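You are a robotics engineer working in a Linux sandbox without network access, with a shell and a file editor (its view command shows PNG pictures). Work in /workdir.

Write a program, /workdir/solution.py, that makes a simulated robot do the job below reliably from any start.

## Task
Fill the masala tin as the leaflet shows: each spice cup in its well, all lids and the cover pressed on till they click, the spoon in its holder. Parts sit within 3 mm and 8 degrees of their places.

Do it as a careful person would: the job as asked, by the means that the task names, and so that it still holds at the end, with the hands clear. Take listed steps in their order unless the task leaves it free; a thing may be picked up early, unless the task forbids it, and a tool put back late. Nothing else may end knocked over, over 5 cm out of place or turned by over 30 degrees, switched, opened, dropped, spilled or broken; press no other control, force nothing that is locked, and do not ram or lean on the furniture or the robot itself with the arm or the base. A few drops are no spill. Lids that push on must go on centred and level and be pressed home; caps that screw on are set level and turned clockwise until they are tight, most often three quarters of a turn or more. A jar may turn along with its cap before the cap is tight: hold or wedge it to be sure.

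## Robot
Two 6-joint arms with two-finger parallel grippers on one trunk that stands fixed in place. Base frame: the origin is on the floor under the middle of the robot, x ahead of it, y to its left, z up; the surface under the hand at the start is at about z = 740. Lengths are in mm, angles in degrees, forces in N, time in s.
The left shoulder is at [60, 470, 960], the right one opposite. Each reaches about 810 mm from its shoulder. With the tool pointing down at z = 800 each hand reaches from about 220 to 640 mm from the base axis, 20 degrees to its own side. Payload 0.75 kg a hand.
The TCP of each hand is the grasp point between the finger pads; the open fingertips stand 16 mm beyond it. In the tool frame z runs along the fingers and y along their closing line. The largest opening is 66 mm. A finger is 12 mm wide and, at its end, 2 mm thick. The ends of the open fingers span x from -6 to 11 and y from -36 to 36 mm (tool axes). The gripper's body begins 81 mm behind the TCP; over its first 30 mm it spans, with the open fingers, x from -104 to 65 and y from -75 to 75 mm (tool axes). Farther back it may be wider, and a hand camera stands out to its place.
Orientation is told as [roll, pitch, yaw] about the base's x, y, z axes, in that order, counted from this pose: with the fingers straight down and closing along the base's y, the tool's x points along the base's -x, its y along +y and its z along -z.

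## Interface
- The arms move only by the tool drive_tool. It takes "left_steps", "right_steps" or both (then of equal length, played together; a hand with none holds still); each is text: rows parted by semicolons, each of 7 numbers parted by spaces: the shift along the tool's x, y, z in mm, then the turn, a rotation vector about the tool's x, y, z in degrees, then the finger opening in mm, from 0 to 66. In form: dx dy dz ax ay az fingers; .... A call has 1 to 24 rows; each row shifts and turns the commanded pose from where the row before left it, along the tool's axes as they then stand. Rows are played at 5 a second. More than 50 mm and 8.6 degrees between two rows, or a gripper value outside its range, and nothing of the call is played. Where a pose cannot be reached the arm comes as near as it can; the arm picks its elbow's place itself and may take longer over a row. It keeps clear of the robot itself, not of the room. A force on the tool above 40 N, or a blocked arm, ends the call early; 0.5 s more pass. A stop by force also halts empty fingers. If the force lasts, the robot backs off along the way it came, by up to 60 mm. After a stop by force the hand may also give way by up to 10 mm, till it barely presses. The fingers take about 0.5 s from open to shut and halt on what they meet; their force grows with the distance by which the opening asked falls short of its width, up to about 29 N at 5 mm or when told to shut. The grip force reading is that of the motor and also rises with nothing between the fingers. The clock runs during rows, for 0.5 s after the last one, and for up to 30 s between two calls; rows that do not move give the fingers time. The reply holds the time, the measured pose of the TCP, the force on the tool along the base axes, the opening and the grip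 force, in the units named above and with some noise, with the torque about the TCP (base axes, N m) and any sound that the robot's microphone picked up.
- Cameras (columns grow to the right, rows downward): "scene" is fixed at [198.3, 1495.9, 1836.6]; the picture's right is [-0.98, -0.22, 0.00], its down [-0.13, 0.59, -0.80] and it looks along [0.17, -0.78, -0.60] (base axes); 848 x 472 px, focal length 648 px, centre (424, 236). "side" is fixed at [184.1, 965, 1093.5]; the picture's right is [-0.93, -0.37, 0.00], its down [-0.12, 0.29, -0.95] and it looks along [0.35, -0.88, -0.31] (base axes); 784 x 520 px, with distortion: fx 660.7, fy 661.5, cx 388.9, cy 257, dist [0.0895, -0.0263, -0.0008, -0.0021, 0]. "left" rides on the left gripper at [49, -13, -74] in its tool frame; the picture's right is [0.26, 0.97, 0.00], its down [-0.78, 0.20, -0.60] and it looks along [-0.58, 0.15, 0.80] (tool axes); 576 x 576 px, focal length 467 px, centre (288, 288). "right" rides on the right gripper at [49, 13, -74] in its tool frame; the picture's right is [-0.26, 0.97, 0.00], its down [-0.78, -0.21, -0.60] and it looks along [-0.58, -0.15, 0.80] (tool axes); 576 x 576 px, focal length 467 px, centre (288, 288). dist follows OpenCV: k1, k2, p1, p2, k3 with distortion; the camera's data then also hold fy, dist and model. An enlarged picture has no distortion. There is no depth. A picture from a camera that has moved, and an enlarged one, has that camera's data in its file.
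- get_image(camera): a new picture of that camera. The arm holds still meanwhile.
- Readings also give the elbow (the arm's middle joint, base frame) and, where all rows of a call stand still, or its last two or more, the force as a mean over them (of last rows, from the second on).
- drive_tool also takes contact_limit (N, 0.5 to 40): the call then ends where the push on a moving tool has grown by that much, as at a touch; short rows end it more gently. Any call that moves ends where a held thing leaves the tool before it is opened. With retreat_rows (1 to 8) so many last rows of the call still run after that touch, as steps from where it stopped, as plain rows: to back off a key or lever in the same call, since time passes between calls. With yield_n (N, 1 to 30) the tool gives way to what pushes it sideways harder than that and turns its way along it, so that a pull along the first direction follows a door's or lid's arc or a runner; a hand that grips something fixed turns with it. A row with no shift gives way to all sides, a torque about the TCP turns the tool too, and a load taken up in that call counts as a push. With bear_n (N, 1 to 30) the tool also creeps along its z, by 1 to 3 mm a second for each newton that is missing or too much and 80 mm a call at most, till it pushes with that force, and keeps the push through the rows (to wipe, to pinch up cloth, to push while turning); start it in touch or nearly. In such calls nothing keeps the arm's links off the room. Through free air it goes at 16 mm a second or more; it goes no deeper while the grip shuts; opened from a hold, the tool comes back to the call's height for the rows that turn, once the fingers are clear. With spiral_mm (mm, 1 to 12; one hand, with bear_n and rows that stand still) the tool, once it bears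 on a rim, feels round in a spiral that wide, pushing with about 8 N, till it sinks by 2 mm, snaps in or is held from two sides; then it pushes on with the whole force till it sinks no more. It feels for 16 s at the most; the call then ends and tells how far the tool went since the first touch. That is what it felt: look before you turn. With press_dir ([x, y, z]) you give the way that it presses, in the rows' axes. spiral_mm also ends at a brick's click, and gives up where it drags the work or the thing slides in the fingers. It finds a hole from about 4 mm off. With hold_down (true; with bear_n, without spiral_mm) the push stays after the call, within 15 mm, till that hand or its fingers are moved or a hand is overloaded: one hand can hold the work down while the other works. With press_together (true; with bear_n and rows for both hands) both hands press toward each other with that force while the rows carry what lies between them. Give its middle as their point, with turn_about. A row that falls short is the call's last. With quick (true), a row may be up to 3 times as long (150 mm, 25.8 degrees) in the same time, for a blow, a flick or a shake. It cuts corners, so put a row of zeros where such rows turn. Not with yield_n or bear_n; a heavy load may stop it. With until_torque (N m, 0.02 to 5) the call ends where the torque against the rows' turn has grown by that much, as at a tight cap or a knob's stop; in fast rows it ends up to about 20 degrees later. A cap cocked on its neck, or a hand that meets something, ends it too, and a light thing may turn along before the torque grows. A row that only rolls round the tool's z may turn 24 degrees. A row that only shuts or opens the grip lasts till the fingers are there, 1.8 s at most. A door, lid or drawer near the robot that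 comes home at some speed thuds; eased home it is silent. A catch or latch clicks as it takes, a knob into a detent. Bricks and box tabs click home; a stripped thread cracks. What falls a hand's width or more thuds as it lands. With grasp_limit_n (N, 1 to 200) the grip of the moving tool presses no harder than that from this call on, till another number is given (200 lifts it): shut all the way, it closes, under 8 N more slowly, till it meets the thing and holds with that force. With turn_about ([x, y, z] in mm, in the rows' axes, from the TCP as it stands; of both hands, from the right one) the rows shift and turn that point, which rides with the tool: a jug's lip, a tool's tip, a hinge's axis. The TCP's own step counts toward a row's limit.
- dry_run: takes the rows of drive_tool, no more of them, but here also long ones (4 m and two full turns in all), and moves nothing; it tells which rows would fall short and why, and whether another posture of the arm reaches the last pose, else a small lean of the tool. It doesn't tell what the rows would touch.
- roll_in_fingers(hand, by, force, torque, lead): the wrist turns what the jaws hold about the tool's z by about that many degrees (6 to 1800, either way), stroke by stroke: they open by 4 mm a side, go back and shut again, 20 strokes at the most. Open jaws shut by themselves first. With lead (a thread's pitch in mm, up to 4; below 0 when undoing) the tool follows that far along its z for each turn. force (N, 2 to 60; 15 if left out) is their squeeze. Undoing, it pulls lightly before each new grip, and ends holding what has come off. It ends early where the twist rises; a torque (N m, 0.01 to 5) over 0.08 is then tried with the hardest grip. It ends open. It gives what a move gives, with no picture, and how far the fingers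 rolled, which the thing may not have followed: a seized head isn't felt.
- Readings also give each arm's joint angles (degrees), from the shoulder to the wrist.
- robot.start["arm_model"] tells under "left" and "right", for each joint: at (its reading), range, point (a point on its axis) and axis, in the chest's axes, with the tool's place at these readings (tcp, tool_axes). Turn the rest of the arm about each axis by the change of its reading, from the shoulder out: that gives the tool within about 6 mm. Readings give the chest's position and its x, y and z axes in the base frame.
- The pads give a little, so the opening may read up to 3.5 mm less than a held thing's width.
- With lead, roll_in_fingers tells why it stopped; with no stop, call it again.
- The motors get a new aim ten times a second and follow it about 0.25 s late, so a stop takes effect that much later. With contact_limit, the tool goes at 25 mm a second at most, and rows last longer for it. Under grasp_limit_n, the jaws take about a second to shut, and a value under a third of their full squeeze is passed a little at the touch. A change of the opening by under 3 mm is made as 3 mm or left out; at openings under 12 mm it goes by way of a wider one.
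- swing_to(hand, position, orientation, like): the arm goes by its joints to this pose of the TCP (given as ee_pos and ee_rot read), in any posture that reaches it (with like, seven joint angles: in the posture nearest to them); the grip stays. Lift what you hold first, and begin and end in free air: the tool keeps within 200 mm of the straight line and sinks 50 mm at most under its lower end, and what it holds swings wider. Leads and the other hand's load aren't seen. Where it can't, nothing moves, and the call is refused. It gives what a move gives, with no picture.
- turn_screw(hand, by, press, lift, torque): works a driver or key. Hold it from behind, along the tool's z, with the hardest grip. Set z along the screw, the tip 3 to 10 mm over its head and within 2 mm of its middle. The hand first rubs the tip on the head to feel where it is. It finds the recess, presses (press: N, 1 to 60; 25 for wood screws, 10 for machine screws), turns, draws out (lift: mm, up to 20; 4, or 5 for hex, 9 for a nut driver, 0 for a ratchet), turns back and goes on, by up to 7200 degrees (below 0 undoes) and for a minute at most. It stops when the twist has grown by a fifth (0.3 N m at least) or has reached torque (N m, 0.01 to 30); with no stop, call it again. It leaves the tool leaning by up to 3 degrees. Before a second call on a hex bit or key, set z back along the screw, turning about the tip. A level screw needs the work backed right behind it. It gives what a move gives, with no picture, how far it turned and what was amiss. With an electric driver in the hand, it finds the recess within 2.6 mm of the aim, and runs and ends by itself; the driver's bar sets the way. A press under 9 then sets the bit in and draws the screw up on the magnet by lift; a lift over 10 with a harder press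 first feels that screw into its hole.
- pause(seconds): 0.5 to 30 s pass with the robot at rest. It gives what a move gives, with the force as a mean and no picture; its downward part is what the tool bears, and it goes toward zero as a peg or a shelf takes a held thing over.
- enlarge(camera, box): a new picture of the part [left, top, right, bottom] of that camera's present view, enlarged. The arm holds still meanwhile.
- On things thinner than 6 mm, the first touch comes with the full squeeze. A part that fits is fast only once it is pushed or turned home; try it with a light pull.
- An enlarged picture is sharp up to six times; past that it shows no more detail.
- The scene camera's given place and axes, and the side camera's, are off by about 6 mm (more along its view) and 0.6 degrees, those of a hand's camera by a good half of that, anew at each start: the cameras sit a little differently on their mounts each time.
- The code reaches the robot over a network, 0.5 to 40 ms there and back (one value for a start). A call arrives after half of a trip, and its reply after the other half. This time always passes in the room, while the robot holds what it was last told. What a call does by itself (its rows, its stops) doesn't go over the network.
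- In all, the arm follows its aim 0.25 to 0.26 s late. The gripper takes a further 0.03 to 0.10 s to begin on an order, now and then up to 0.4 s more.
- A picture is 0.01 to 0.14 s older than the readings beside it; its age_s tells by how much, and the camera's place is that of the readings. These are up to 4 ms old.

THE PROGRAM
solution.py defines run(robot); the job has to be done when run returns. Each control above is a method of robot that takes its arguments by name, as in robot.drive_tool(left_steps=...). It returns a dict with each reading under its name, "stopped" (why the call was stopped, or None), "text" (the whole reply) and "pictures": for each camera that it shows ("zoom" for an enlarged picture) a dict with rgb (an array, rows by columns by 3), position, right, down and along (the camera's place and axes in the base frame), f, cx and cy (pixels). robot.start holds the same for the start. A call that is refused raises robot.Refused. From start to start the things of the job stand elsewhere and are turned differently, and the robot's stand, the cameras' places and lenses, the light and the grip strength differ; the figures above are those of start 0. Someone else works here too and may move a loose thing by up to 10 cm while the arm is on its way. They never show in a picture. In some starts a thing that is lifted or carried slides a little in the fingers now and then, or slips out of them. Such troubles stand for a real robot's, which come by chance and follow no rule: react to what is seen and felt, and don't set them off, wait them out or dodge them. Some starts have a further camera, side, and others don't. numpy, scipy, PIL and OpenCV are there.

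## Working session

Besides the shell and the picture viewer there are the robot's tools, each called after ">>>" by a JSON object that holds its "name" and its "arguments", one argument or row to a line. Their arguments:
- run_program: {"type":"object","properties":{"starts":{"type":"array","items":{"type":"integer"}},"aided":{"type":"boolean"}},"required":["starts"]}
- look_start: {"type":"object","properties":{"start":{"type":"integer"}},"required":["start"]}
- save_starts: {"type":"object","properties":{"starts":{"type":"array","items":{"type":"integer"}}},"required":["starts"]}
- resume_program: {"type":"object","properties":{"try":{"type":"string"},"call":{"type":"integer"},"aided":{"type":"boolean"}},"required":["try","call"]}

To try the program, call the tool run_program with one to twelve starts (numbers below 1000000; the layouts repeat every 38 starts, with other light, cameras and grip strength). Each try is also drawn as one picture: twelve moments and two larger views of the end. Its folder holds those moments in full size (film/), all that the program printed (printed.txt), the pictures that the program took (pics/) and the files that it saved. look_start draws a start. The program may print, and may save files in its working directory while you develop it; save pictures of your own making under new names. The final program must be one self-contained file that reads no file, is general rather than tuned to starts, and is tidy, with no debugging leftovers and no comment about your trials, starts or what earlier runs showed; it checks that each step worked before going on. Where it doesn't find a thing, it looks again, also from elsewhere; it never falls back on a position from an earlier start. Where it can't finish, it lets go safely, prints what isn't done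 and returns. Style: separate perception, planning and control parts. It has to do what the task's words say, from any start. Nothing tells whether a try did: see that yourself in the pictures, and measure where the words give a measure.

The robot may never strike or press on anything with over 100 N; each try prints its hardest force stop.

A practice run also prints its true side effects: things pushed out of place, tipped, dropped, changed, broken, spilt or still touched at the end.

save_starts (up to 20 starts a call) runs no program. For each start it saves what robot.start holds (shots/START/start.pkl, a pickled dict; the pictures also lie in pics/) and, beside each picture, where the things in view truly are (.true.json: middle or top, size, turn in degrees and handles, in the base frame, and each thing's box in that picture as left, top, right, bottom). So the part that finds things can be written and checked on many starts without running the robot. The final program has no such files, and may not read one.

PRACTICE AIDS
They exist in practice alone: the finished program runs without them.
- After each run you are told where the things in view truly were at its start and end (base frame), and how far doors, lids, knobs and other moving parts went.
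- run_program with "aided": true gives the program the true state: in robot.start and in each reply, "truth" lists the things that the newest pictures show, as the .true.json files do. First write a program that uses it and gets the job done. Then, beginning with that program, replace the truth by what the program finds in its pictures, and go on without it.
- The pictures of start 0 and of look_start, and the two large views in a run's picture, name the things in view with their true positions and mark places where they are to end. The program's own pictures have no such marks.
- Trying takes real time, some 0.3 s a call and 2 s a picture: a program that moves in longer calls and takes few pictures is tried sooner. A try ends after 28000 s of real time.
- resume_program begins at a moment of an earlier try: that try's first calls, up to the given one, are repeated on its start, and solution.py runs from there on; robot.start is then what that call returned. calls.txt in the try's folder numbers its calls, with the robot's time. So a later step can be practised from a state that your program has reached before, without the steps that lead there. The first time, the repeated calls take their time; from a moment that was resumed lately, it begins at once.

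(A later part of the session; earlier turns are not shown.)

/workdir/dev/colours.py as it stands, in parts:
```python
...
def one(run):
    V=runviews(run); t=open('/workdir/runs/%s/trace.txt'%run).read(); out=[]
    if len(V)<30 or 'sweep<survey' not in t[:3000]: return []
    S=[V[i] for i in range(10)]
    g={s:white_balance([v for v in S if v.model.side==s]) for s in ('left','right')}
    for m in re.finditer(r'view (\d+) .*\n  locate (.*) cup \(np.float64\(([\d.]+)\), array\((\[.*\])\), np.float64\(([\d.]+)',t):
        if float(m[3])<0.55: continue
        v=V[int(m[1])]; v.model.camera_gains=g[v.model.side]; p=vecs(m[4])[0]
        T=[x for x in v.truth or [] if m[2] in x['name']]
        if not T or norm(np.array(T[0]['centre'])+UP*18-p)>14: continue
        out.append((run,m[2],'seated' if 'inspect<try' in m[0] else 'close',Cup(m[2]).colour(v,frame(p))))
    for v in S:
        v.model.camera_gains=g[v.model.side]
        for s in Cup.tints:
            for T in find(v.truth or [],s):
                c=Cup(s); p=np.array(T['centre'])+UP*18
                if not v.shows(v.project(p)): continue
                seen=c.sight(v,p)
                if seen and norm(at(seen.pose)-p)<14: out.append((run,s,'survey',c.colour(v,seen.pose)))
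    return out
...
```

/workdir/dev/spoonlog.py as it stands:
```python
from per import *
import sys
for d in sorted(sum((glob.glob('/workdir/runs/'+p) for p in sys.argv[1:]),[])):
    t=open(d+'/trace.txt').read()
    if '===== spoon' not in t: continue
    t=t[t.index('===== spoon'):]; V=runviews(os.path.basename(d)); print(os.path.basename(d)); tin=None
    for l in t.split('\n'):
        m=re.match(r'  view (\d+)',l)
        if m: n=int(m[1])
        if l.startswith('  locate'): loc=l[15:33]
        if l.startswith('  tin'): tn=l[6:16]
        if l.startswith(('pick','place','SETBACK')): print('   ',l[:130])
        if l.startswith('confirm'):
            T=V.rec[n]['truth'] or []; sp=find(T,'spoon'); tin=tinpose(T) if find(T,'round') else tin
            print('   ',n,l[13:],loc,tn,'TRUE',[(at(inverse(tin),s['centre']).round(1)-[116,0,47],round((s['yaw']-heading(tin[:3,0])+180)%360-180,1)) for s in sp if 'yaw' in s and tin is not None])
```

```bash
cd /workdir/dev && python spoonlog.py '034_*' | grep -v -E '^    (pick|place)' | sed 's/np.float64//g; s/array//g' | paste -sd' ' | sed 's/ 034_/\n034_/g'; cd ..; for d in runs/03[34]_*; do echo -n "$(grep -c -i -E 'heard' $d/trace.txt) "; done; echo; cat runs/03[34]_*/trace.txt | grep -o -E "\['.*'\]" | sed 's/[0-9.]\+/N/g' | sort | uniq -c | sort -rn | head; ls runs/034_start240
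```

```text
034_start240     142  [ 0.42 -0.51 -0.31] 0.8 4.7 ((0.6),  0.73 0.14  TRUE [(([0. , 0.6, 0. ]), (5.0))]
034_start241     140  [-0.25 -1.66 -0.14] 0.4 1.9 ((0.56), 0.72 0.14  TRUE [(([0., 1., 0.]), (2.0))]
034_start242     141  [ 0.42 -1.14 -0.54] 1.2 2.6 ((0.65), 0.71 0.15  TRUE [(([-0.1,  1.5,  0. ]), (1.0))]
034_start243     146  [-0.34 -1.02  0.07] 0.2 0.8 ((0.57), 0.76 0.15  TRUE [(([ 1. , -0.6,  0. ]), (-1.0))]
034_start244     152  [ 0.22 -0.51  0.04] 1.0 2.4 ((0.56), 0.74 0.15  TRUE [(([ 1.1, -0.5,  0. ]), (0.0))]
034_start245     142  [-0.13  0.2  -0.32] 0.6 2.2 ((0.56), 0.72 0.12  TRUE [(([ 0.6, -0.2,  0. ]), (1.0))]
034_start246     139  [-0.37 -0.15 -0.31] 1.1 2.9 ((0.62), 0.7 0.13 [ TRUE [(([-0.6,  0.1,  0. ]), (1.0))]
034_start247     141  [ 0.03 -1.38  0.29] 1.2 2.4 ((0.61), 0.68 0.16  TRUE [(([1.1, 1.2, 0. ]), (0.0))]
034_start248     147  [-0.58 -0.08 -0.04] 1.0 2.1 ((0.57), 0.71 0.14  TRUE [(([ 0.6, -0.2,  0. ]), (-1.0))]
034_start249     145  [-0.58 -0.19  0.04] 0.2 1.8 ((0.56), 0.7 0.15 [ TRUE [(([0.3, 0.8, 0. ]), (-1.0))]
034_start250     140  [ 1.08 -2.45 -1.01] 0.1 0.6 ((0.59), 0.52 0.97  TRUE [(([0.3, 0.8, 0. ]), (0.0))]
034_start251     141  [ 0.3  -1.5  -2.47] 1.0 177.8 ((0.58), 0.56 0.41  TRUE [(([-0.4, -0.1,  0. ]), (-1.0))]     SETBACK the spoon is not home     142  [ 1.29  0.01 -1.79] 1.0 1.2 ((0.58), 0.66 0.16  TRUE [(([-0.4, -0.1,  0. ]), (-1.0))]     144  [ 0.43  0.25 -0.01] 1.2 1.8 ((0.53), 0.55 0.41  TRUE [(([-0.4, -0.1,  0. ]), (-1.0))]
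8 8 8 8 8 8 8 8 8 8 8 8 8 8 8 8 8 8 8 8 8 8 8 8 
    192 ['heard: snap']
      2 ['stopped in row N (left hand): the held thing left the tool; the commanded pose is now the measured one']
calls.txt
film
film.png
pics
printed.txt
solution.py
trace.txt
views.pkl
```

View /workdir/runs/034_start240/film.png

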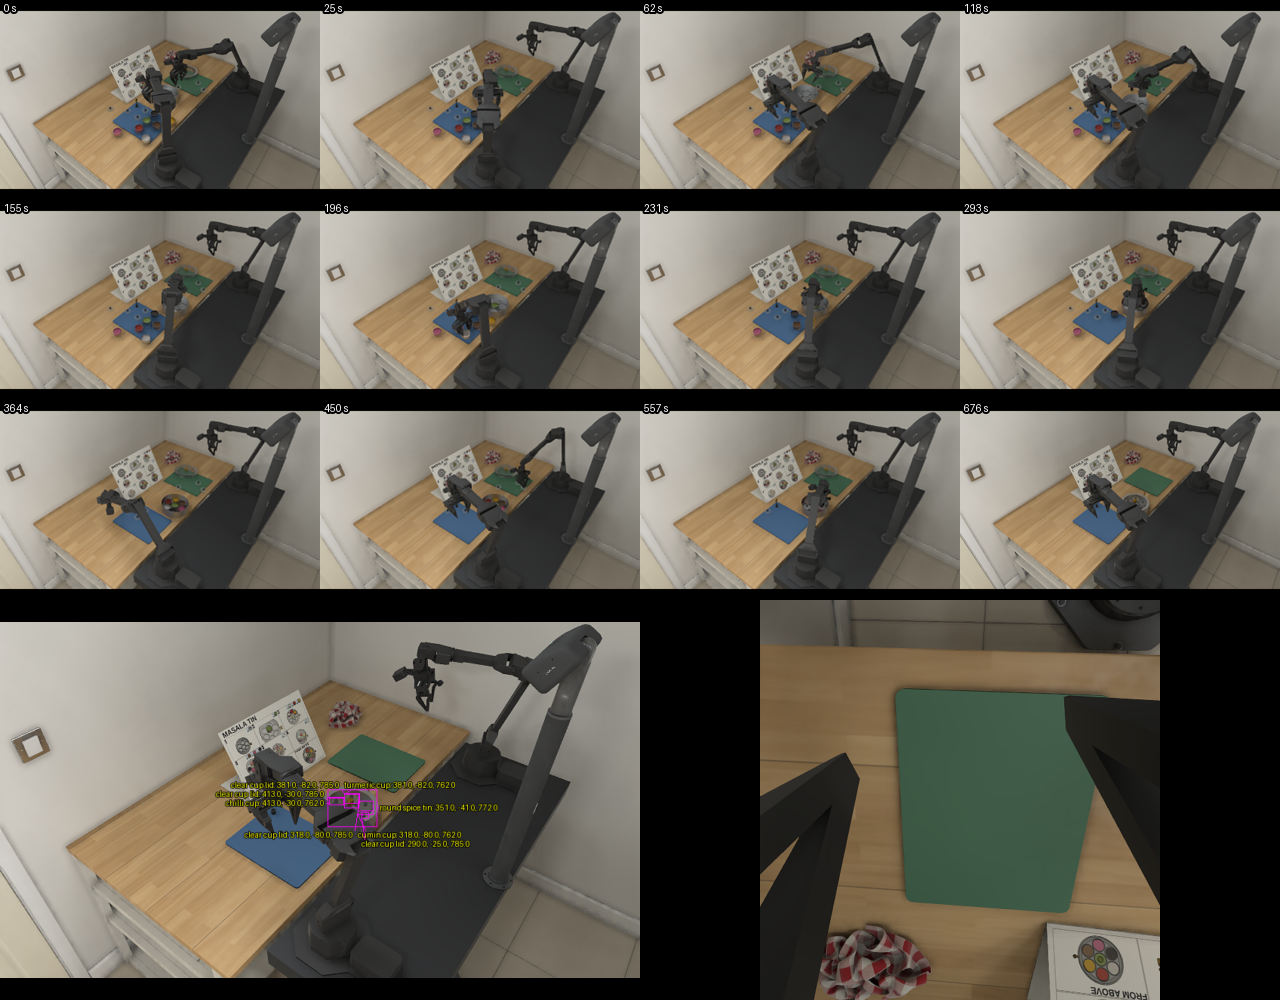

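>>> {"name": "run_program", "arguments": {
  "starts": [252,253,254,255,256,257,258,259,260,261,262,263],
  "aided": true
}}

```text
start 252: the program ran to its end; ended at 776 s after 580 calls; force stops 0; side effects: none; picture: runs/035_start252/film.png
truly, at the start (base frame, mm): round spice tin middle [501.0, -150.0, 772.0], turned -175.0 degrees; cardamom cup middle [458.0, 166.0, 766.0], turned -89.0 degrees; turmeric cup middle [319.0, 42.0, 766.0], turned -58.0 degrees; chilli cup middle [497.0, 250.0, 766.0], turned -90.0 degrees; rock salt cup middle [319.0, 308.0, 763.0], turned -163.0 degrees; mustard seed cup middle [413.0, 80.0, 766.0], turned -90.0 degrees; rose petal cup middle [315.0, 188.0, 766.0], turned -3.0 degrees; cumin cup middle [413.0, 250.0, 766.0], turned -90.0 degrees; brass spice spoon middle [581.0, 80.0, 787.0], turned -90.0 degrees; clear cup lid middle [528.0, 354.0, 751.0], turned -38.0 degrees; clear cup lid middle [487.0, 31.0, 758.0], turned -171.0 degrees; clear cup lid middle [583.0, 218.0, 759.0], turned -88.0 degrees; clear cup lid middle [638.0, 136.0, 755.0], turned -18.0 degrees; clear cup lid middle [315.0, -307.0, 759.0], turned 108.0 degrees; clear cup lid middle [324.0, -403.0, 759.0], turned -179.0 degrees; clear cup lid middle [306.0, -549.0, 759.0], turned -72.0 degrees
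truly, at the end (base frame, mm): round spice tin middle [338.0, -76.0, 772.0], turned -177.0 degrees; cardamom cup middle [352.0, -75.0, 762.0], turned -6.0 degrees; turmeric cup middle [299.0, -109.0, 762.0], turned 36.0 degrees; chilli cup middle [353.0, -137.0, 762.0], turned -1.0 degrees; rock salt cup middle [405.0, -104.0, 762.0], turned 46.0 degrees; mustard seed cup middle [403.0, -42.0, 762.0], turned 180.0 degrees; rose petal cup middle [349.0, -15.0, 762.0], turned -46.0 degrees; cumin cup middle [297.0, -48.0, 762.0], turned -97.0 degrees; brass spice spoon middle [235.0, -81.0, 787.0], turned -178.0 degrees; clear cup lid middle [349.0, -15.0, 785.0], turned -112.0 degrees; clear cup lid middle [352.0, -75.0, 785.0], turned -118.0 degrees; clear cup lid middle [403.0, -42.0, 785.0], turned -156.0 degrees; clear cup lid middle [405.0, -104.0, 785.0], turned -71.0 degrees; clear cup lid middle [299.0, -109.0, 785.0], turned 102.0 degrees; clear cup lid middle [353.0, -137.0, 785.0], turned -100.0 degrees; clear cup lid middle [297.0, -48.0, 785.0], turned -76.0 degrees
setback: the rose petal cup is no longer under the hand
setback: the spoon is not home
The tin is filled and closed.

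start 253: the program ran to its end; ended at 1691 s after 860 calls; force stops 1, the hardest at 40 N; side effects: none; picture: runs/035_start253/film.png
truly, at the start (base frame, mm): round spice tin middle [590.0, -47.0, 772.0], turned 89.0 degrees; cardamom cup middle [526.0, 262.0, 766.0], turned -96.0 degrees; turmeric cup middle [408.0, 142.0, 766.0], turned 123.0 degrees; chilli cup middle [597.0, 350.0, 766.0], turned -90.0 degrees; rock salt cup middle [478.0, 357.0, 766.0], turned -169.0 degrees; mustard seed cup middle [514.0, 119.0, 763.0], turned -82.0 degrees; rose petal cup middle [398.0, 382.0, 766.0], turned -100.0 degrees; cumin cup middle [495.0, 450.0, 758.0], turned 43.0 degrees; brass spice spoon middle [681.0, 180.0, 787.0], turned -90.0 degrees; clear cup lid middle [597.0, 265.0, 759.0], turned 90.0 degrees; clear cup lid middle [597.0, 180.0, 759.0], turned 90.0 degrees; clear cup lid middle [726.0, 365.0, 758.0], turned 74.0 degrees; clear cup lid middle [693.0, 282.0, 759.0], turned -107.0 degrees; clear cup lid middle [436.0, -242.0, 759.0], turned -29.0 degrees; clear cup lid middle [413.0, -398.0, 759.0], turned 157.0 degrees; clear cup lid middle [431.0, -482.0, 755.0], turned -49.0 degrees
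truly, at the end (base frame, mm): round spice tin middle [452.0, -63.0, 772.0], turned 79.0 degrees; cardamom cup middle [449.0, -75.0, 762.0], turned -105.0 degrees; turmeric cup middle [429.0, -18.0, 762.0], turned -160.0 degrees; chilli cup middle [390.0, -64.0, 762.0], turned -180.0 degrees; rock salt cup middle [410.0, -122.0, 762.0], turned -21.0 degrees; mustard seed cup middle [470.0, -134.0, 762.0], turned -42.0 degrees; rose petal cup middle [510.0, -87.0, 762.0], turned 103.0 degrees; cumin cup middle [490.0, -29.0, 762.0], turned 172.0 degrees; brass spice spoon middle [453.0, 26.0, 764.0], turned -53.0 degrees; clear cup lid middle [429.0, -18.0, 785.0], turned 34.0 degrees; clear cup lid middle [490.0, -29.0, 785.0], turned 50.0 degrees; clear cup lid middle [510.0, -87.0, 785.0], turned 56.0 degrees; clear cup lid middle [449.0, -75.0, 785.0], turned -148.0 degrees; clear cup lid middle [470.0, -134.0, 785.0], turned 59.0 degrees; clear cup lid middle [390.0, -64.0, 785.0], turned 141.0 degrees; clear cup lid middle [410.0, -122.0, 785.0], turned 64.0 degrees
setback: the left arm was stopped: stopped in row 5 (left hand): the held thing left the tool; the commanded pose is now the measured one
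setback: the left arm was stopped: stopped in row 12 (left hand): the held thing left the tool; the commanded pose is now the measured one
setback: the spoon is not where it was
setback: the left arm was stopped: stopped in row 7 (left hand): the force on the tool passed its limit at 40 N (the readings are from after the stop); the commanded pose is now the measured one
setback: the spoon needs another grip
setback: the fingers do not hold the spoon
setback: the tin is not where it was
setback: the spoon is not where it was
setback: there is no place to look from
setback: there is no place to look from
setback: the spoon was not made out
Giving up: the spoon was not made out
Not done: spoon

start 254: the program ran to its end; ended at 777 s after 556 calls; force stops 0; side effects: none; picture: runs/035_start254/film.png
truly, at the start (base frame, mm): round spice tin middle [480.0, -9.0, 772.0], turned 11.0 degrees; cardamom cup middle [383.0, 256.0, 766.0], turned 179.0 degrees; turmeric cup middle [282.0, 182.0, 764.0], turned 20.0 degrees; chilli cup middle [497.0, 350.0, 766.0], turned -90.0 degrees; rock salt cup middle [493.0, 259.0, 766.0], turned -172.0 degrees; mustard seed cup middle [413.0, 180.0, 766.0], turned -90.0 degrees; rose petal cup middle [423.0, 445.0, 758.0], turned 137.0 degrees; cumin cup middle [413.0, 350.0, 766.0], turned -90.0 degrees; brass spice spoon middle [581.0, 180.0, 787.0], turned -90.0 degrees; clear cup lid middle [330.0, 456.0, 751.0], turned 31.0 degrees; clear cup lid middle [497.0, 180.0, 759.0], turned 90.0 degrees; clear cup lid middle [596.0, 374.0, 759.0], turned -127.0 degrees; clear cup lid middle [608.0, 250.0, 759.0], turned -110.0 degrees; clear cup lid middle [437.0, -199.0, 759.0], turned -17.0 degrees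; clear cup lid middle [332.0, -307.0, 759.0], turned -39.0 degrees; clear cup lid middle [335.0, -435.0, 759.0], turned 167.0 degrees
truly, at the end (base frame, mm): round spice tin middle [360.0, 29.0, 772.0], turned 11.0 degrees; cardamom cup middle [347.0, 26.0, 762.0], turned 161.0 degrees; turmeric cup middle [393.0, 67.0, 762.0], turned -138.0 degrees; chilli cup middle [335.0, 87.0, 762.0], turned 155.0 degrees; rock salt cup middle [289.0, 46.0, 762.0], turned 45.0 degrees; mustard seed cup middle [300.0, -15.0, 762.0], turned -157.0 degrees; rose petal cup middle [359.0, -34.0, 762.0], turned -35.0 degrees; cumin cup middle [405.0, 7.0, 762.0], turned 23.0 degrees; brass spice spoon middle [461.0, 49.0, 787.0], turned 11.0 degrees; clear cup lid middle [393.0, 67.0, 785.0], turned -114.0 degrees; clear cup lid middle [347.0, 26.0, 785.0], turned 89.0 degrees; clear cup lid middle [300.0, -15.0, 785.0], turned -87.0 degrees; clear cup lid middle [335.0, 87.0, 785.0], turned -131.0 degrees; clear cup lid middle [359.0, -34.0, 785.0], turned -3.0 degrees; clear cup lid middle [289.0, 46.0, 785.0], turned -79.0 degrees; clear cup lid middle [405.0, 7.0, 785.0], turned -40.0 degrees
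setback: the left arm was stopped: stopped in row 3 (left hand): the held thing left the tool; the commanded pose is now the measured one
The tin is filled and closed.

start 255: the program ran to its end; ended at 700 s after 518 calls; force stops 0; side effects: none; picture: runs/035_start255/film.png
truly, at the start (base frame, mm): round spice tin middle [469.0, 38.0, 772.0], turned -93.0 degrees; cardamom cup middle [410.0, 310.0, 766.0], turned -91.0 degrees; turmeric cup middle [303.0, 262.0, 766.0], turned -97.0 degrees; chilli cup middle [479.0, 477.0, 758.0], turned -37.0 degrees; rock salt cup middle [396.0, 504.0, 758.0], turned -6.0 degrees; mustard seed cup middle [408.0, 225.0, 766.0], turned -91.0 degrees; rose petal cup middle [334.0, 366.0, 766.0], turned -19.0 degrees; cumin cup middle [596.0, 486.0, 758.0], turned 55.0 degrees; brass spice spoon middle [576.0, 223.0, 787.0], turned -91.0 degrees; clear cup lid middle [494.0, 309.0, 759.0], turned 89.0 degrees; clear cup lid middle [488.0, 234.0, 759.0], turned 167.0 degrees; clear cup lid middle [580.0, 351.0, 759.0], turned -179.0 degrees; clear cup lid middle [712.0, 289.0, 751.0], turned -102.0 degrees; clear cup lid middle [296.0, -178.0, 759.0], turned 163.0 degrees; clear cup lid middle [299.0, -296.0, 759.0], turned 6.0 degrees; clear cup lid middle [300.0, -437.0, 752.0], turned -81.0 degrees
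truly, at the end (base frame, mm): round spice tin middle [349.0, 12.0, 772.0], turned -92.0 degrees; cardamom cup middle [349.0, 26.0, 762.0], turned -134.0 degrees; turmeric cup middle [379.0, -29.0, 762.0], turned -15.0 degrees; chilli cup middle [412.0, 23.0, 762.0], turned -157.0 degrees; rock salt cup middle [382.0, 77.0, 762.0], turned 155.0 degrees; mustard seed cup middle [321.0, 79.0, 762.0], turned 104.0 degrees; rose petal cup middle [288.0, 27.0, 762.0], turned -1.0 degrees; cumin cup middle [317.0, -28.0, 762.0], turned -41.0 degrees; brass spice spoon middle [345.0, -90.0, 787.0], turned -92.0 degrees; clear cup lid middle [321.0, 79.0, 785.0], turned 44.0 degrees; clear cup lid middle [349.0, 26.0, 785.0], turned 163.0 degrees; clear cup lid middle [382.0, 77.0, 785.0], turned 135.0 degrees; clear cup lid middle [412.0, 23.0, 785.0], turned -112.0 degrees; clear cup lid middle [317.0, -28.0, 785.0], turned 79.0 degrees; clear cup lid middle [379.0, -29.0, 785.0], turned 89.0 degrees; clear cup lid middle [288.0, 27.0, 785.0], turned -106.0 degrees
setback: the cardamom cup is no longer under the hand
The tin is filled and closed.

start 256: the program ran to its end; ended at 796 s after 560 calls; force stops 0; side effects: none; picture: runs/035_start256/film.png
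truly, at the start (base frame, mm): round spice tin middle [581.0, 62.0, 772.0], turned -95.0 degrees; cardamom cup middle [564.0, 372.0, 766.0], turned 71.0 degrees; turmeric cup middle [383.0, 258.0, 765.0], turned -97.0 degrees; chilli cup middle [597.0, 450.0, 766.0], turned -90.0 degrees; rock salt cup middle [409.0, 548.0, 758.0], turned 148.0 degrees; mustard seed cup middle [489.0, 227.0, 764.0], turned -8.0 degrees; rose petal cup middle [397.0, 417.0, 766.0], turned 145.0 degrees; cumin cup middle [708.0, 543.0, 758.0], turned -110.0 degrees; brass spice spoon middle [681.0, 280.0, 787.0], turned -90.0 degrees; clear cup lid middle [508.0, 538.0, 751.0], turned -57.0 degrees; clear cup lid middle [596.0, 251.0, 759.0], turned -64.0 degrees; clear cup lid middle [735.0, 450.0, 756.0], turned -61.0 degrees; clear cup lid middle [696.0, 348.0, 759.0], turned 89.0 degrees; clear cup lid middle [378.0, -90.0, 758.0], turned 101.0 degrees; clear cup lid middle [428.0, -274.0, 759.0], turned -69.0 degrees; clear cup lid middle [429.0, -386.0, 751.0], turned -174.0 degrees
truly, at the end (base frame, mm): round spice tin middle [449.0, 52.0, 772.0], turned -92.0 degrees; cardamom cup middle [450.0, 65.0, 762.0], turned 57.0 degrees; turmeric cup middle [479.0, 10.0, 762.0], turned 29.0 degrees; chilli cup middle [511.0, 63.0, 762.0], turned 76.0 degrees; rock salt cup middle [483.0, 116.0, 762.0], turned 10.0 degrees; mustard seed cup middle [420.0, 119.0, 762.0], turned 2.0 degrees; rose petal cup middle [388.0, 68.0, 762.0], turned 109.0 degrees; cumin cup middle [417.0, 13.0, 762.0], turned 123.0 degrees; brass spice spoon middle [445.0, -51.0, 787.0], turned -92.0 degrees; clear cup lid middle [483.0, 116.0, 785.0], turned 104.0 degrees; clear cup lid middle [420.0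, 119.0, 785.0], turned -46.0 degrees; clear cup lid middle [479.0, 10.0, 785.0], turned -24.0 degrees; clear cup lid middle [511.0, 63.0, 785.0], turned 63.0 degrees; clear cup lid middle [450.0, 65.0, 785.0], turned 146.0 degrees; clear cup lid middle [417.0, 13.0, 785.0], turned 38.0 degrees; clear cup lid middle [388.0, 68.0, 785.0], turned 130.0 degrees
setback: the left arm was stopped: stopped in row 7 (left hand): the held thing left the tool; the commanded pose is now the measured one
setback: the chilli cup is no longer under the hand
The tin is filled and closed.

start 257: the program ran to its end; ended at 670 s after 526 calls; force stops 0; side effects: none; picture: runs/035_start257/film.png
truly, at the start (base frame, mm): round spice tin middle [478.0, -36.0, 772.0], turned -4.0 degrees; cardamom cup middle [507.0, 340.0, 766.0], turned 1.0 degrees; turmeric cup middle [278.0, 153.0, 764.0], turned -145.0 degrees; chilli cup middle [318.0, 444.0, 758.0], turned 147.0 degrees; rock salt cup middle [307.0, 287.0, 766.0], turned 143.0 degrees; mustard seed cup middle [375.0, 164.0, 766.0], turned -143.0 degrees; rose petal cup middle [493.0, 451.0, 758.0], turned -20.0 degrees; cumin cup middle [395.0, 262.0, 766.0], turned -57.0 degrees; brass spice spoon middle [581.0, 180.0, 787.0], turned -90.0 degrees; clear cup lid middle [499.0, 231.0, 759.0], turned 18.0 degrees; clear cup lid middle [493.0, 120.0, 756.0], turned -97.0 degrees; clear cup lid middle [713.0, 373.0, 751.0], turned -94.0 degrees; clear cup lid middle [668.0, 265.0, 751.0], turned -58.0 degrees; clear cup lid middle [309.0, -216.0, 759.0], turned -58.0 degrees; clear cup lid middle [316.0, -338.0, 759.0], turned 92.0 degrees; clear cup lid middle [315.0, -476.0, 757.0], turned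 150.0 degrees
truly, at the end (base frame, mm): round spice tin middle [358.0, 16.0, 772.0], turned -6.0 degrees; cardamom cup middle [346.0, 17.0, 762.0], turned -80.0 degrees; turmeric cup middle [402.0, 43.0, 762.0], turned -113.0 degrees; chilli cup middle [351.0, 79.0, 762.0], turned 30.0 degrees; rock salt cup middle [295.0, 53.0, 762.0], turned 116.0 degrees; mustard seed cup middle [289.0, -9.0, 762.0], turned 165.0 degrees; rose petal cup middle [340.0, -44.0, 762.0], turned 18.0 degrees; cumin cup middle [396.0, -18.0, 762.0], turned 57.0 degrees; brass spice spoon middle [461.0, 6.0, 787.0], turned -6.0 degrees; clear cup lid middle [295.0, 53.0, 785.0], turned -45.0 degrees; clear cup lid middle [289.0, -9.0, 785.0], turned -9.0 degrees; clear cup lid middle [346.0, 17.0, 785.0], turned -169.0 degrees; clear cup lid middle [351.0, 79.0, 785.0], turned 82.0 degrees; clear cup lid middle [340.0, -44.0, 785.0], turned -92.0 degrees; clear cup lid middle [396.0, -18.0, 785.0], turned 54.0 degrees; clear cup lid middle [402.0, 43.0, 785.0], turned 47.0 degrees
The tin is filled and closed.

start 258: the program ran to its end; ended at 689 s after 519 calls; force stops 0; side effects: none; picture: runs/035_start258/film.png
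truly, at the start (base frame, mm): round spice tin middle [530.0, -3.0, 772.0], turned -97.0 degrees; cardamom cup middle [413.0, 315.0, 766.0], turned -90.0 degrees; turmeric cup middle [329.0, 230.0, 766.0], turned -90.0 degrees; chilli cup middle [494.0, 458.0, 763.0], turned 90.0 degrees; rock salt cup middle [309.0, 473.0, 758.0], turned 44.0 degrees; mustard seed cup middle [413.0, 230.0, 766.0], turned -90.0 degrees; rose petal cup middle [329.0, 315.0, 766.0], turned -90.0 degrees; cumin cup middle [406.0, 500.0, 758.0], turned 22.0 degrees; brass spice spoon middle [581.0, 230.0, 787.0], turned -90.0 degrees; clear cup lid middle [497.0, 315.0, 759.0], turned 90.0 degrees; clear cup lid middle [519.0, 179.0, 758.0], turned 58.0 degrees; clear cup lid middle [617.0, 426.0, 759.0], turned 4.0 degrees; clear cup lid middle [661.0, 332.0, 751.0], turned 0.0 degrees; clear cup lid middle [317.0, -203.0, 759.0], turned -28.0 degrees; clear cup lid middle [321.0, -282.0, 759.0], turned -95.0 degrees; clear cup lid middle [307.0, -369.0, 759.0], turned 164.0 degrees
truly, at the end (base frame, mm): round spice tin middle [349.0, 14.0, 772.0], turned -94.0 degrees; cardamom cup middle [351.0, 28.0, 762.0], turned -87.0 degrees; turmeric cup middle [378.0, -27.0, 762.0], turned 145.0 degrees; chilli cup middle [412.0, 24.0, 762.0], turned -9.0 degrees; rock salt cup middle [384.0, 78.0, 762.0], turned -127.0 degrees; mustard seed cup middle [322.0, 82.0, 762.0], turned 107.0 degrees; rose petal cup middle [289.0, 31.0, 762.0], turned -110.0 degrees; cumin cup middle [316.0, -25.0, 762.0], turned -9.0 degrees; brass spice spoon middle [343.0, -89.0, 787.0], turned -94.0 degrees; clear cup lid middle [384.0, 78.0, 785.0], turned 88.0 degrees; clear cup lid middle [322.0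, 82.0, 785.0], turned 82.0 degrees; clear cup lid middle [412.0, 24.0, 785.0], turned -147.0 degrees; clear cup lid middle [351.0, 28.0, 785.0], turned -77.0 degrees; clear cup lid middle [316.0, -25.0, 785.0], turned -21.0 degrees; clear cup lid middle [378.0, -27.0, 785.0], turned -12.0 degrees; clear cup lid middle [289.0, 31.0, 785.0], turned 131.0 degrees
The tin is filled and closed.

start 259: the program ran to its end; ended at 882 s after 584 calls; force stops 0; side effects: none; picture: runs/035_start259/film.png
truly, at the start (base frame, mm): round spice tin middle [526.0, 19.0, 772.0], turned -82.0 degrees; cardamom cup middle [396.0, 346.0, 766.0], turned 23.0 degrees; turmeric cup middle [313.0, 198.0, 766.0], turned 94.0 degrees; chilli cup middle [561.0, 458.0, 763.0], turned 21.0 degrees; rock salt cup middle [304.0, 483.0, 758.0], turned -43.0 degrees; mustard seed cup middle [413.0, 230.0, 766.0], turned -90.0 degrees; rose petal cup middle [305.0, 324.0, 766.0], turned -13.0 degrees; cumin cup middle [429.0, 473.0, 758.0], turned 44.0 degrees; brass spice spoon middle [581.0, 230.0, 787.0], turned -90.0 degrees; clear cup lid middle [499.0, 352.0, 759.0], turned -172.0 degrees; clear cup lid middle [497.0, 230.0, 759.0], turned 90.0 degrees; clear cup lid middle [734.0, 301.0, 751.0], turned -3.0 degrees; clear cup lid middle [595.0, 342.0, 759.0], turned -32.0 degrees; clear cup lid middle [325.0, -184.0, 759.0], turned 86.0 degrees; clear cup lid middle [357.0, -265.0, 759.0], turned 66.0 degrees; clear cup lid middle [343.0, -406.0, 758.0], turned 4.0 degrees
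truly, at the end (base frame, mm): round spice tin middle [351.0, 15.0, 772.0], turned -82.0 degrees; cardamom cup middle [349.0, 27.0, 762.0], turned 28.0 degrees; turmeric cup middle [387.0, -21.0, 762.0], turned 153.0 degrees; chilli cup middle [410.0, 36.0, 762.0], turned -77.0 degrees; rock salt cup middle [372.0, 85.0, 762.0], turned -164.0 degrees; mustard seed cup middle [312.0, 76.0, 762.0], turned 117.0 degrees; rose petal cup middle [289.0, 19.0, 762.0], turned -15.0 degrees; cumin cup middle [326.0, -29.0, 762.0], turned -2.0 degrees; brass spice spoon middle [365.0, -88.0, 787.0], turned -82.0 degrees; clear cup lid middle [312.0, 76.0, 785.0], turned 104.0 degrees; clear cup lid middle [372.0, 85.0, 785.0], turned -48.0 degrees; clear cup lid middle [349.0, 27.0, 785.0], turned -81.0 degrees; clear cup lid middle [289.0, 19.0, 785.0], turned -81.0 degrees; clear cup lid middle [326.0, -29.0, 785.0], turned 62.0 degrees; clear cup lid middle [387.0, -21.0, 785.0], turned 28.0 degrees; clear cup lid middle [410.0, 36.0, 785.0], turned -67.0 degrees
setback: the left arm was stopped: stopped in row 6 (left hand): the held thing left the tool; the commanded pose is now the measured one
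setback: the left arm was stopped: stopped in row 3 (left hand): the held thing left the tool; the commanded pose is now the measured one
setback: the lid is no longer under the hand
The tin is filled and closed.

start 260: the program ran to its end; ended at 694 s after 519 calls; force stops 0; side effects: none; picture: runs/035_start260/film.png
truly, at the start (base frame, mm): round spice tin middle [471.0, -91.0, 772.0], turned -97.0 degrees; cardamom cup middle [413.0, 215.0, 766.0], turned -90.0 degrees; turmeric cup middle [308.0, 97.0, 766.0], turned -70.0 degrees; chilli cup middle [592.0, 391.0, 758.0], turned -165.0 degrees; rock salt cup middle [331.0, 228.0, 766.0], turned 108.0 degrees; mustard seed cup middle [413.0, 130.0, 766.0], turned -90.0 degrees; rose petal cup middle [332.0, 396.0, 758.0], turned -34.0 degrees; cumin cup middle [413.0, 300.0, 766.0], turned -90.0 degrees; brass spice spoon middle [581.0, 130.0, 787.0], turned -90.0 degrees; clear cup lid middle [497.0, 215.0, 759.0], turned 90.0 degrees; clear cup lid middle [497.0, 130.0, 759.0], turned 90.0 degrees; clear cup lid middle [551.0, 301.0, 759.0], turned 5.0 degrees; clear cup lid middle [683.0, 277.0, 751.0], turned -178.0 degrees; clear cup lid middle [363.0, -263.0, 759.0], turned -172.0 degrees; clear cup lid middle [342.0, -388.0, 759.0], turned 84.0 degrees; clear cup lid middle [332.0, -473.0, 759.0], turned 84.0 degrees
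truly, at the end (base frame, mm): round spice tin middle [353.0, -58.0, 772.0], turned -95.0 degrees; cardamom cup middle [354.0, -46.0, 762.0], turned -69.0 degrees; turmeric cup middle [381.0, -101.0, 762.0], turned 107.0 degrees; chilli cup middle [416.0, -51.0, 762.0], turned 89.0 degrees; rock salt cup middle [389.0, 5.0, 762.0], turned -9.0 degrees; mustard seed cup middle [328.0, 11.0, 762.0], turned 144.0 degrees; rose petal cup middle [293.0, -41.0, 762.0], turned -61.0 degrees; cumin cup middle [319.0, -97.0, 762.0], turned -73.0 degrees; brass spice spoon middle [345.0, -161.0, 787.0], turned -92.0 degrees; clear cup lid middle [328.0, 11.0, 785.0], turned 32.0 degrees; clear cup lid middle [293.0, -41.0, 785.0], turned 48.0 degrees; clear cup lid middle [389.0, 5.0, 785.0], turned -40.0 degrees; clear cup lid middle [416.0, -51.0, 785.0], turned 166.0 degrees; clear cup lid middle [319.0, -97.0, 785.0], turned -154.0 degrees; clear cup lid middle [354.0, -46.0, 785.0], turned -177.0 degrees; clear cup lid middle [381.0, -101.0, 785.0], turned -167.0 degrees
setback: the rock salt cup is no longer under the hand
The tin is filled and closed.

start 261: the program ran to its end; ended at 688 s after 506 calls; force stops 0; side effects: none; picture: runs/035_start261/film.png
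truly, at the start (base frame, mm): round spice tin middle [505.0, 11.0, 772.0], turned -85.0 degrees; cardamom cup middle [339.0, 350.0, 766.0], turned 90.0 degrees; turmeric cup middle [312.0, 199.0, 766.0], turned -3.0 degrees; chilli cup middle [587.0, 502.0, 758.0], turned -42.0 degrees; rock salt cup middle [491.0, 306.0, 766.0], turned 67.0 degrees; mustard seed cup middle [413.0, 230.0, 766.0], turned -90.0 degrees; rose petal cup middle [430.0, 501.0, 758.0], turned 124.0 degrees; cumin cup middle [413.0, 400.0, 766.0], turned -90.0 degrees; brass spice spoon middle [581.0, 230.0, 787.0], turned -90.0 degrees; clear cup lid middle [312.0, 488.0, 751.0], turned -81.0 degrees; clear cup lid middle [511.0, 180.0, 758.0], turned -5.0 degrees; clear cup lid middle [549.0, 390.0, 759.0], turned -107.0 degrees; clear cup lid middle [581.0, 315.0, 759.0], turned 90.0 degrees; clear cup lid middle [309.0, -155.0, 757.0], turned 40.0 degrees; clear cup lid middle [306.0, -251.0, 759.0], turned -66.0 degrees; clear cup lid middle [342.0, -408.0, 759.0], turned 11.0 degrees
truly, at the end (base frame, mm): round spice tin middle [347.0, 13.0, 772.0], turned -87.0 degrees; cardamom cup middle [346.0, 25.0, 762.0], turned 113.0 degrees; turmeric cup middle [380.0, -25.0, 762.0], turned 104.0 degrees; chilli cup middle [407.0, 29.0, 762.0], turned -146.0 degrees; rock salt cup middle [374.0, 80.0, 762.0], turned -73.0 degrees; mustard seed cup middle [312.0, 77.0, 762.0], turned 151.0 degrees; rose petal cup middle [285.0, 21.0, 762.0], turned 56.0 degrees; cumin cup middle [319.0, -29.0, 762.0], turned -54.0 degrees; brass spice spoon middle [353.0, -90.0, 787.0], turned -86.0 degrees; clear cup lid middle [407.0, 29.0, 785.0], turned 122.0 degrees; clear cup lid middle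 [346.0, 25.0, 785.0], turned -26.0 degrees; clear cup lid middle [312.0, 77.0, 785.0], turned -106.0 degrees; clear cup lid middle [374.0, 80.0, 785.0], turned 68.0 degrees; clear cup lid middle [319.0, -29.0, 785.0], turned -2.0 degrees; clear cup lid middle [285.0, 21.0, 785.0], turned -102.0 degrees; clear cup lid middle [380.0, -25.0, 785.0], turned 128.0 degrees
The tin is filled and closed.

start 262: the program ran to its end; ended at 696 s after 520 calls; force stops 0; side effects: none; picture: runs/035_start262/film.png
truly, at the start (base frame, mm): round spice tin middle [515.0, 6.0, 772.0], turned -170.0 degrees; cardamom cup middle [313.0, 502.0, 758.0], turned 91.0 degrees; turmeric cup middle [291.0, 226.0, 766.0], turned -13.0 degrees; chilli cup middle [513.0, 451.0, 765.0], turned -156.0 degrees; rock salt cup middle [329.0, 400.0, 766.0], turned -90.0 degrees; mustard seed cup middle [425.0, 225.0, 766.0], turned -172.0 degrees; rose petal cup middle [329.0, 315.0, 766.0], turned -90.0 degrees; cumin cup middle [411.0, 325.0, 766.0], turned 60.0 degrees; brass spice spoon middle [581.0, 230.0, 787.0], turned -90.0 degrees; clear cup lid middle [497.0, 315.0, 759.0], turned 90.0 degrees; clear cup lid middle [497.0, 230.0, 759.0], turned 90.0 degrees; clear cup lid middle [676.0, 406.0, 751.0], turned 2.0 degrees; clear cup lid middle [581.0, 315.0, 759.0], turned 90.0 degrees; clear cup lid middle [315.0, -150.0, 759.0], turned 53.0 degrees; clear cup lid middle [344.0, -314.0, 759.0], turned -162.0 degrees; clear cup lid middle [310.0, -440.0, 751.0], turned 119.0 degrees
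truly, at the end (base frame, mm): round spice tin middle [340.0, 26.0, 772.0], turned -166.0 degrees; cardamom cup middle [353.0, 29.0, 762.0], turned -36.0 degrees; turmeric cup middle [308.0, -13.0, 762.0], turned 35.0 degrees; chilli cup middle [368.0, -30.0, 762.0], turned 22.0 degrees; rock salt cup middle [411.0, 12.0, 762.0], turned 63.0 degrees; mustard seed cup middle [398.0, 72.0, 762.0], turned -147.0 degrees; rose petal cup middle [339.0, 89.0, 762.0], turned -123.0 degrees; cumin cup middle [294.0, 46.0, 762.0], turned -10.0 degrees; brass spice spoon middle [241.0, 2.0, 787.0], turned -167.0 degrees; clear cup lid middle [353.0, 29.0, 785.0], turned 85.0 degrees; clear cup lid middle [398.0, 72.0, 785.0], turned 29.0 degrees; clear cup lid middle [411.0, 12.0, 785.0], turned -32.0 degrees; clear cup lid middle [339.0, 89.0, 785.0], turned 89.0 degrees; clear cup lid middle [308.0, -13.0, 785.0], turned 40.0 degrees; clear cup lid middle [368.0, -30.0, 785.0], turned -87.0 degrees; clear cup lid middle [294.0, 46.0, 785.0], turned 82.0 degrees
The tin is filled and closed.

start 263: the program ran to its end; ended at 968 s after 615 calls; force stops 0; side effects: none; picture: runs/035_start263/film.png
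truly, at the start (base frame, mm): round spice tin middle [496.0, 3.0, 772.0], turned -97.0 degrees; cardamom cup middle [420.0, 285.0, 766.0], turned -91.0 degrees; turmeric cup middle [280.0, 230.0, 764.0], turned -44.0 degrees; chilli cup middle [389.0, 500.0, 758.0], turned -15.0 degrees; rock salt cup middle [297.0, 454.0, 764.0], turned -118.0 degrees; mustard seed cup middle [403.0, 195.0, 766.0], turned -93.0 degrees; rose petal cup middle [491.0, 497.0, 758.0], turned -84.0 degrees; cumin cup middle [414.0, 368.0, 766.0], turned -65.0 degrees; brass spice spoon middle [581.0, 230.0, 787.0], turned -90.0 degrees; clear cup lid middle [497.0, 315.0, 759.0], turned 90.0 degrees; clear cup lid middle [509.0, 178.0, 757.0], turned -154.0 degrees; clear cup lid middle [658.0, 420.0, 751.0], turned 115.0 degrees; clear cup lid middle [723.0, 281.0, 751.0], turned 101.0 degrees; clear cup lid middle [399.0, -192.0, 759.0], turned 139.0 degrees; clear cup lid middle [343.0, -285.0, 759.0], turned 172.0 degrees; clear cup lid middle [317.0, -424.0, 755.0], turned 169.0 degrees
truly, at the end (base frame, mm): round spice tin middle [346.0, 14.0, 772.0], turned -96.0 degrees; cardamom cup middle [348.0, 27.0, 762.0], turned -96.0 degrees; turmeric cup middle [374.0, -29.0, 762.0], turned 54.0 degrees; chilli cup middle [410.0, 21.0, 762.0], turned 142.0 degrees; rock salt cup middle [384.0, 78.0, 762.0], turned 78.0 degrees; mustard seed cup middle [323.0, 83.0, 762.0], turned 103.0 degrees; rose petal cup middle [287.0, 33.0, 762.0], turned 171.0 degrees; cumin cup middle [313.0, -23.0, 762.0], turned -119.0 degrees; brass spice spoon middle [336.0, -88.0, 787.0], turned -95.0 degrees; clear cup lid middle [384.0, 78.0, 785.0], turned 39.0 degrees; clear cup lid middle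 [323.0, 83.0, 785.0], turned -130.0 degrees; clear cup lid middle [348.0, 27.0, 785.0], turned 22.0 degrees; clear cup lid middle [410.0, 21.0, 785.0], turned 143.0 degrees; clear cup lid middle [313.0, -23.0, 785.0], turned 153.0 degrees; clear cup lid middle [374.0, -29.0, 785.0], turned -103.0 degrees; clear cup lid middle [287.0, 33.0, 785.0], turned -150.0 degrees
setback: the left arm was stopped: stopped in row 3 (left hand): the held thing left the tool; the commanded pose is now the measured one
setback: the chilli cup is no longer under the hand
setback: the left arm was stopped: stopped in row 5 (left hand): the held thing left the tool; the commanded pose is now the measured one
The tin is filled and closed.
```

```bash
cd /workdir && sed -n '/===== spoon/,$p' runs/035_start253/trace.txt | sed 's/lead \[[^]]*\]//; s/np.float64//g; s/array//g; s/<try_to_install.*//' | cut -c1-150 | head -62
```

```text
===== spoon 0
    863.0 r tip [ 290.  -392.6 1062. ]  F [6. 1. 2.] w 65.6 0.0  
    866.7 l tip [658.8 235.1 871.7]  F [-10.   4.   0.] w 65.9 0.1  
  view 159 l look_at<inspect<fetch
  locate spoon ((0.61), ([685.04, 189.07, 810.36]), (0.9))
pick spoon left 8.48 [  30.01   60.11   43.23  -20.25   49.21 -140.27] lean 32 (0, 3) True at [685.04 189.07 810.36] 1
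    871.1 l tip [685.1 189.9 842.2]  F [-11.   8.   2.] w 40.0 0.1  
    872.1 l tip [686.  189.4 834.4]  F [ 1. -0.  2.] w 40.0 0.0  
  view 160 l grip<fetch
  before grip 0.62 1.0 [-0.73  1.24 -0.22] 1.7
    873.0 l tip [683.9 190.1 832.9]  F [ 6. -3. -1.] w 40.0 0.2  
    874.8 l tip [683.2 191.7 803. ]  F [-6.  3.  3.] w 40.0 0.1  
    875.7 l tip [683.1 190.  804.7]  F [-4.  2. -4.] w 40.0 0.2  
    876.6 l tip [685.8 190.5 807.8]  F [11. -6. -2.] w 40.0 0.0  
    877.5 l tip [684.2 190.8 807.1]  F [-0. -0. -2.] w 40.0 0.1  
    878.5 l tip [684.6 191.  808.4]  F [ 3. -2.  0.] w 19.2 32.7  
    879.2 l tip [684.6 190.9 808.4]  F [ 1. -0.  1.] w 19.2 33.1  
    880.9 l tip [684.7 191.2 832.9]  F [ 3. -1. -4.] w 19.2 33.1  
    882.0 l tip [684.5 191.2 859.1]  F [ 5. -3. -5.] w 19.2 33.3  
  view 161 l check_load<lift<fetch
  in hand 0.5 0.64 0.88 [ 2.5  0.  13. ] [ 2.07 -0.03 12.36] [-1.19  0.04  0.  ]
place spoon [8.06] [54]
    887.4 l tip [431.2 194.8 899.6]  F [12. -8. -0.] w 19.2 32.9  
    890.0 l tip [455.5  61.  899.6]  F [ 9. -6. -1.] w 19.2 33.4  
  view 162 l check_load<hover<set_down<fetch
  in hand 0.45 0.65 0.84 [ 2.07 -0.03 12.36] [ 2.47  0.15 11.67] [ 5.17 -1.29  0.03]
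  tin 0.62 0.38 [448.86 -53.34 738.76] 86.1 0.6
  hover 33 [  6.2    4.23 -60.11] 5.9
    891.9 l tip [457.   61.2 838.6]  F [ 2. -0.  2.] w 19.2 32.4  
  view 163 l hover<set_down<fetch
  tin 0.62 0.13 [448.84 -53.87 739.46] 85.9 0.3
  hover 33 [ 0.54 -0.53  1.34] 0.5
    894.7 l tip [452.3  45.  829.9]  F [-2. -3. 13.] w 18.9 32.8  
  lowered [ -5.21 -16.17  18.93] [-2.1 -2.7 13. ]
  view 164 l check_load<set_down<fetch
  in hand 0.25 0.3 0.82 [ 2.47  0.15 11.67] [ 2.98  0.13 11.76] [-2.56 -0.68  0.  ]
  sunk [-6.39 15.62 23.03] 2.7
    896.6 l tip [451.8  44.7 862. ]  F [ 2. -2. -5.] w 18.9 32.8  
    898.0 l tip [457.5  63.5 899.1]  F [-10.   7.  -1.] w 18.9 32.9  
  view 165 l check_load<hover<set_down<fetch
  in hand 0.33 0.31 0.87 [ 2.47  0.15 11.67] [ 2.82 -0.15 12.38] [-2.38  1.3  -0.01]
  tin 0.61 0.34 [448.54 -53.49 738.88] 86.0 0.6
  hover 33 [  3.97   4.23 -59.48] 5.7
    900.0 l tip [456.1  62.2 839.7]  F [ 0. -0.  3.] w 18.9 33.4  
  view 166 l hover<set_down<fetch
  tin 0.55 0.13 [448.85 -54.02 739.57] 86.9 0.2
  hover 33 [-0.38  1.64  0.03] 1.1
    900.9 l tip [455.   64.  838.6]  F [ 1. -1. -1.] w 18.9 33.5  
    901.8 l tip [456.9  62.4 843.1]  F [-1.  1. -1.] w 18.9 32.7  
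    902.8 l tip [455.6  63.7 838.3]  F [ 7. -6.  0.] w 18.9 32.9  
    905.5 l tip [454.5  64.2 810. ]  F [-10.   7.  -0.] w 18.9 33.0  
  lowered [-0.91  0.06 -0.7 ] [-9.7  7.  -0.3]
  view 167 l check_load<set_down<fetch
  in hand 0.25 0.35 0.81 [ 2.47  0.15 11.67] [ 2.95  0.05 12.41] [ 0.2 -0.2 -0. ]
  sunk [ 2.22 -1.49  3.3 ] 0.4
    906.5 l tip [454.5  64.4 810.3]  F [-6.  4. -1.] w 29.8 0.1  
    907.3 l tip [454.7  64.2 810.9]  F [-5.  4. -2.] w 29.8 0.1  
    908.8 l tip [455.3  64.9 841. ]  F [ 2. -2. -5.] w 29.8 0.1  
    912.4 l tip [456.  129.5 899.1]  F [ 6. -4. -4.] w 65.9 0.0  
  view 168 l look_at<inspect
  tin 0.47 0.87 [449.44 -54.31 740.65] 86.1 0.2
  locate spoon None
```

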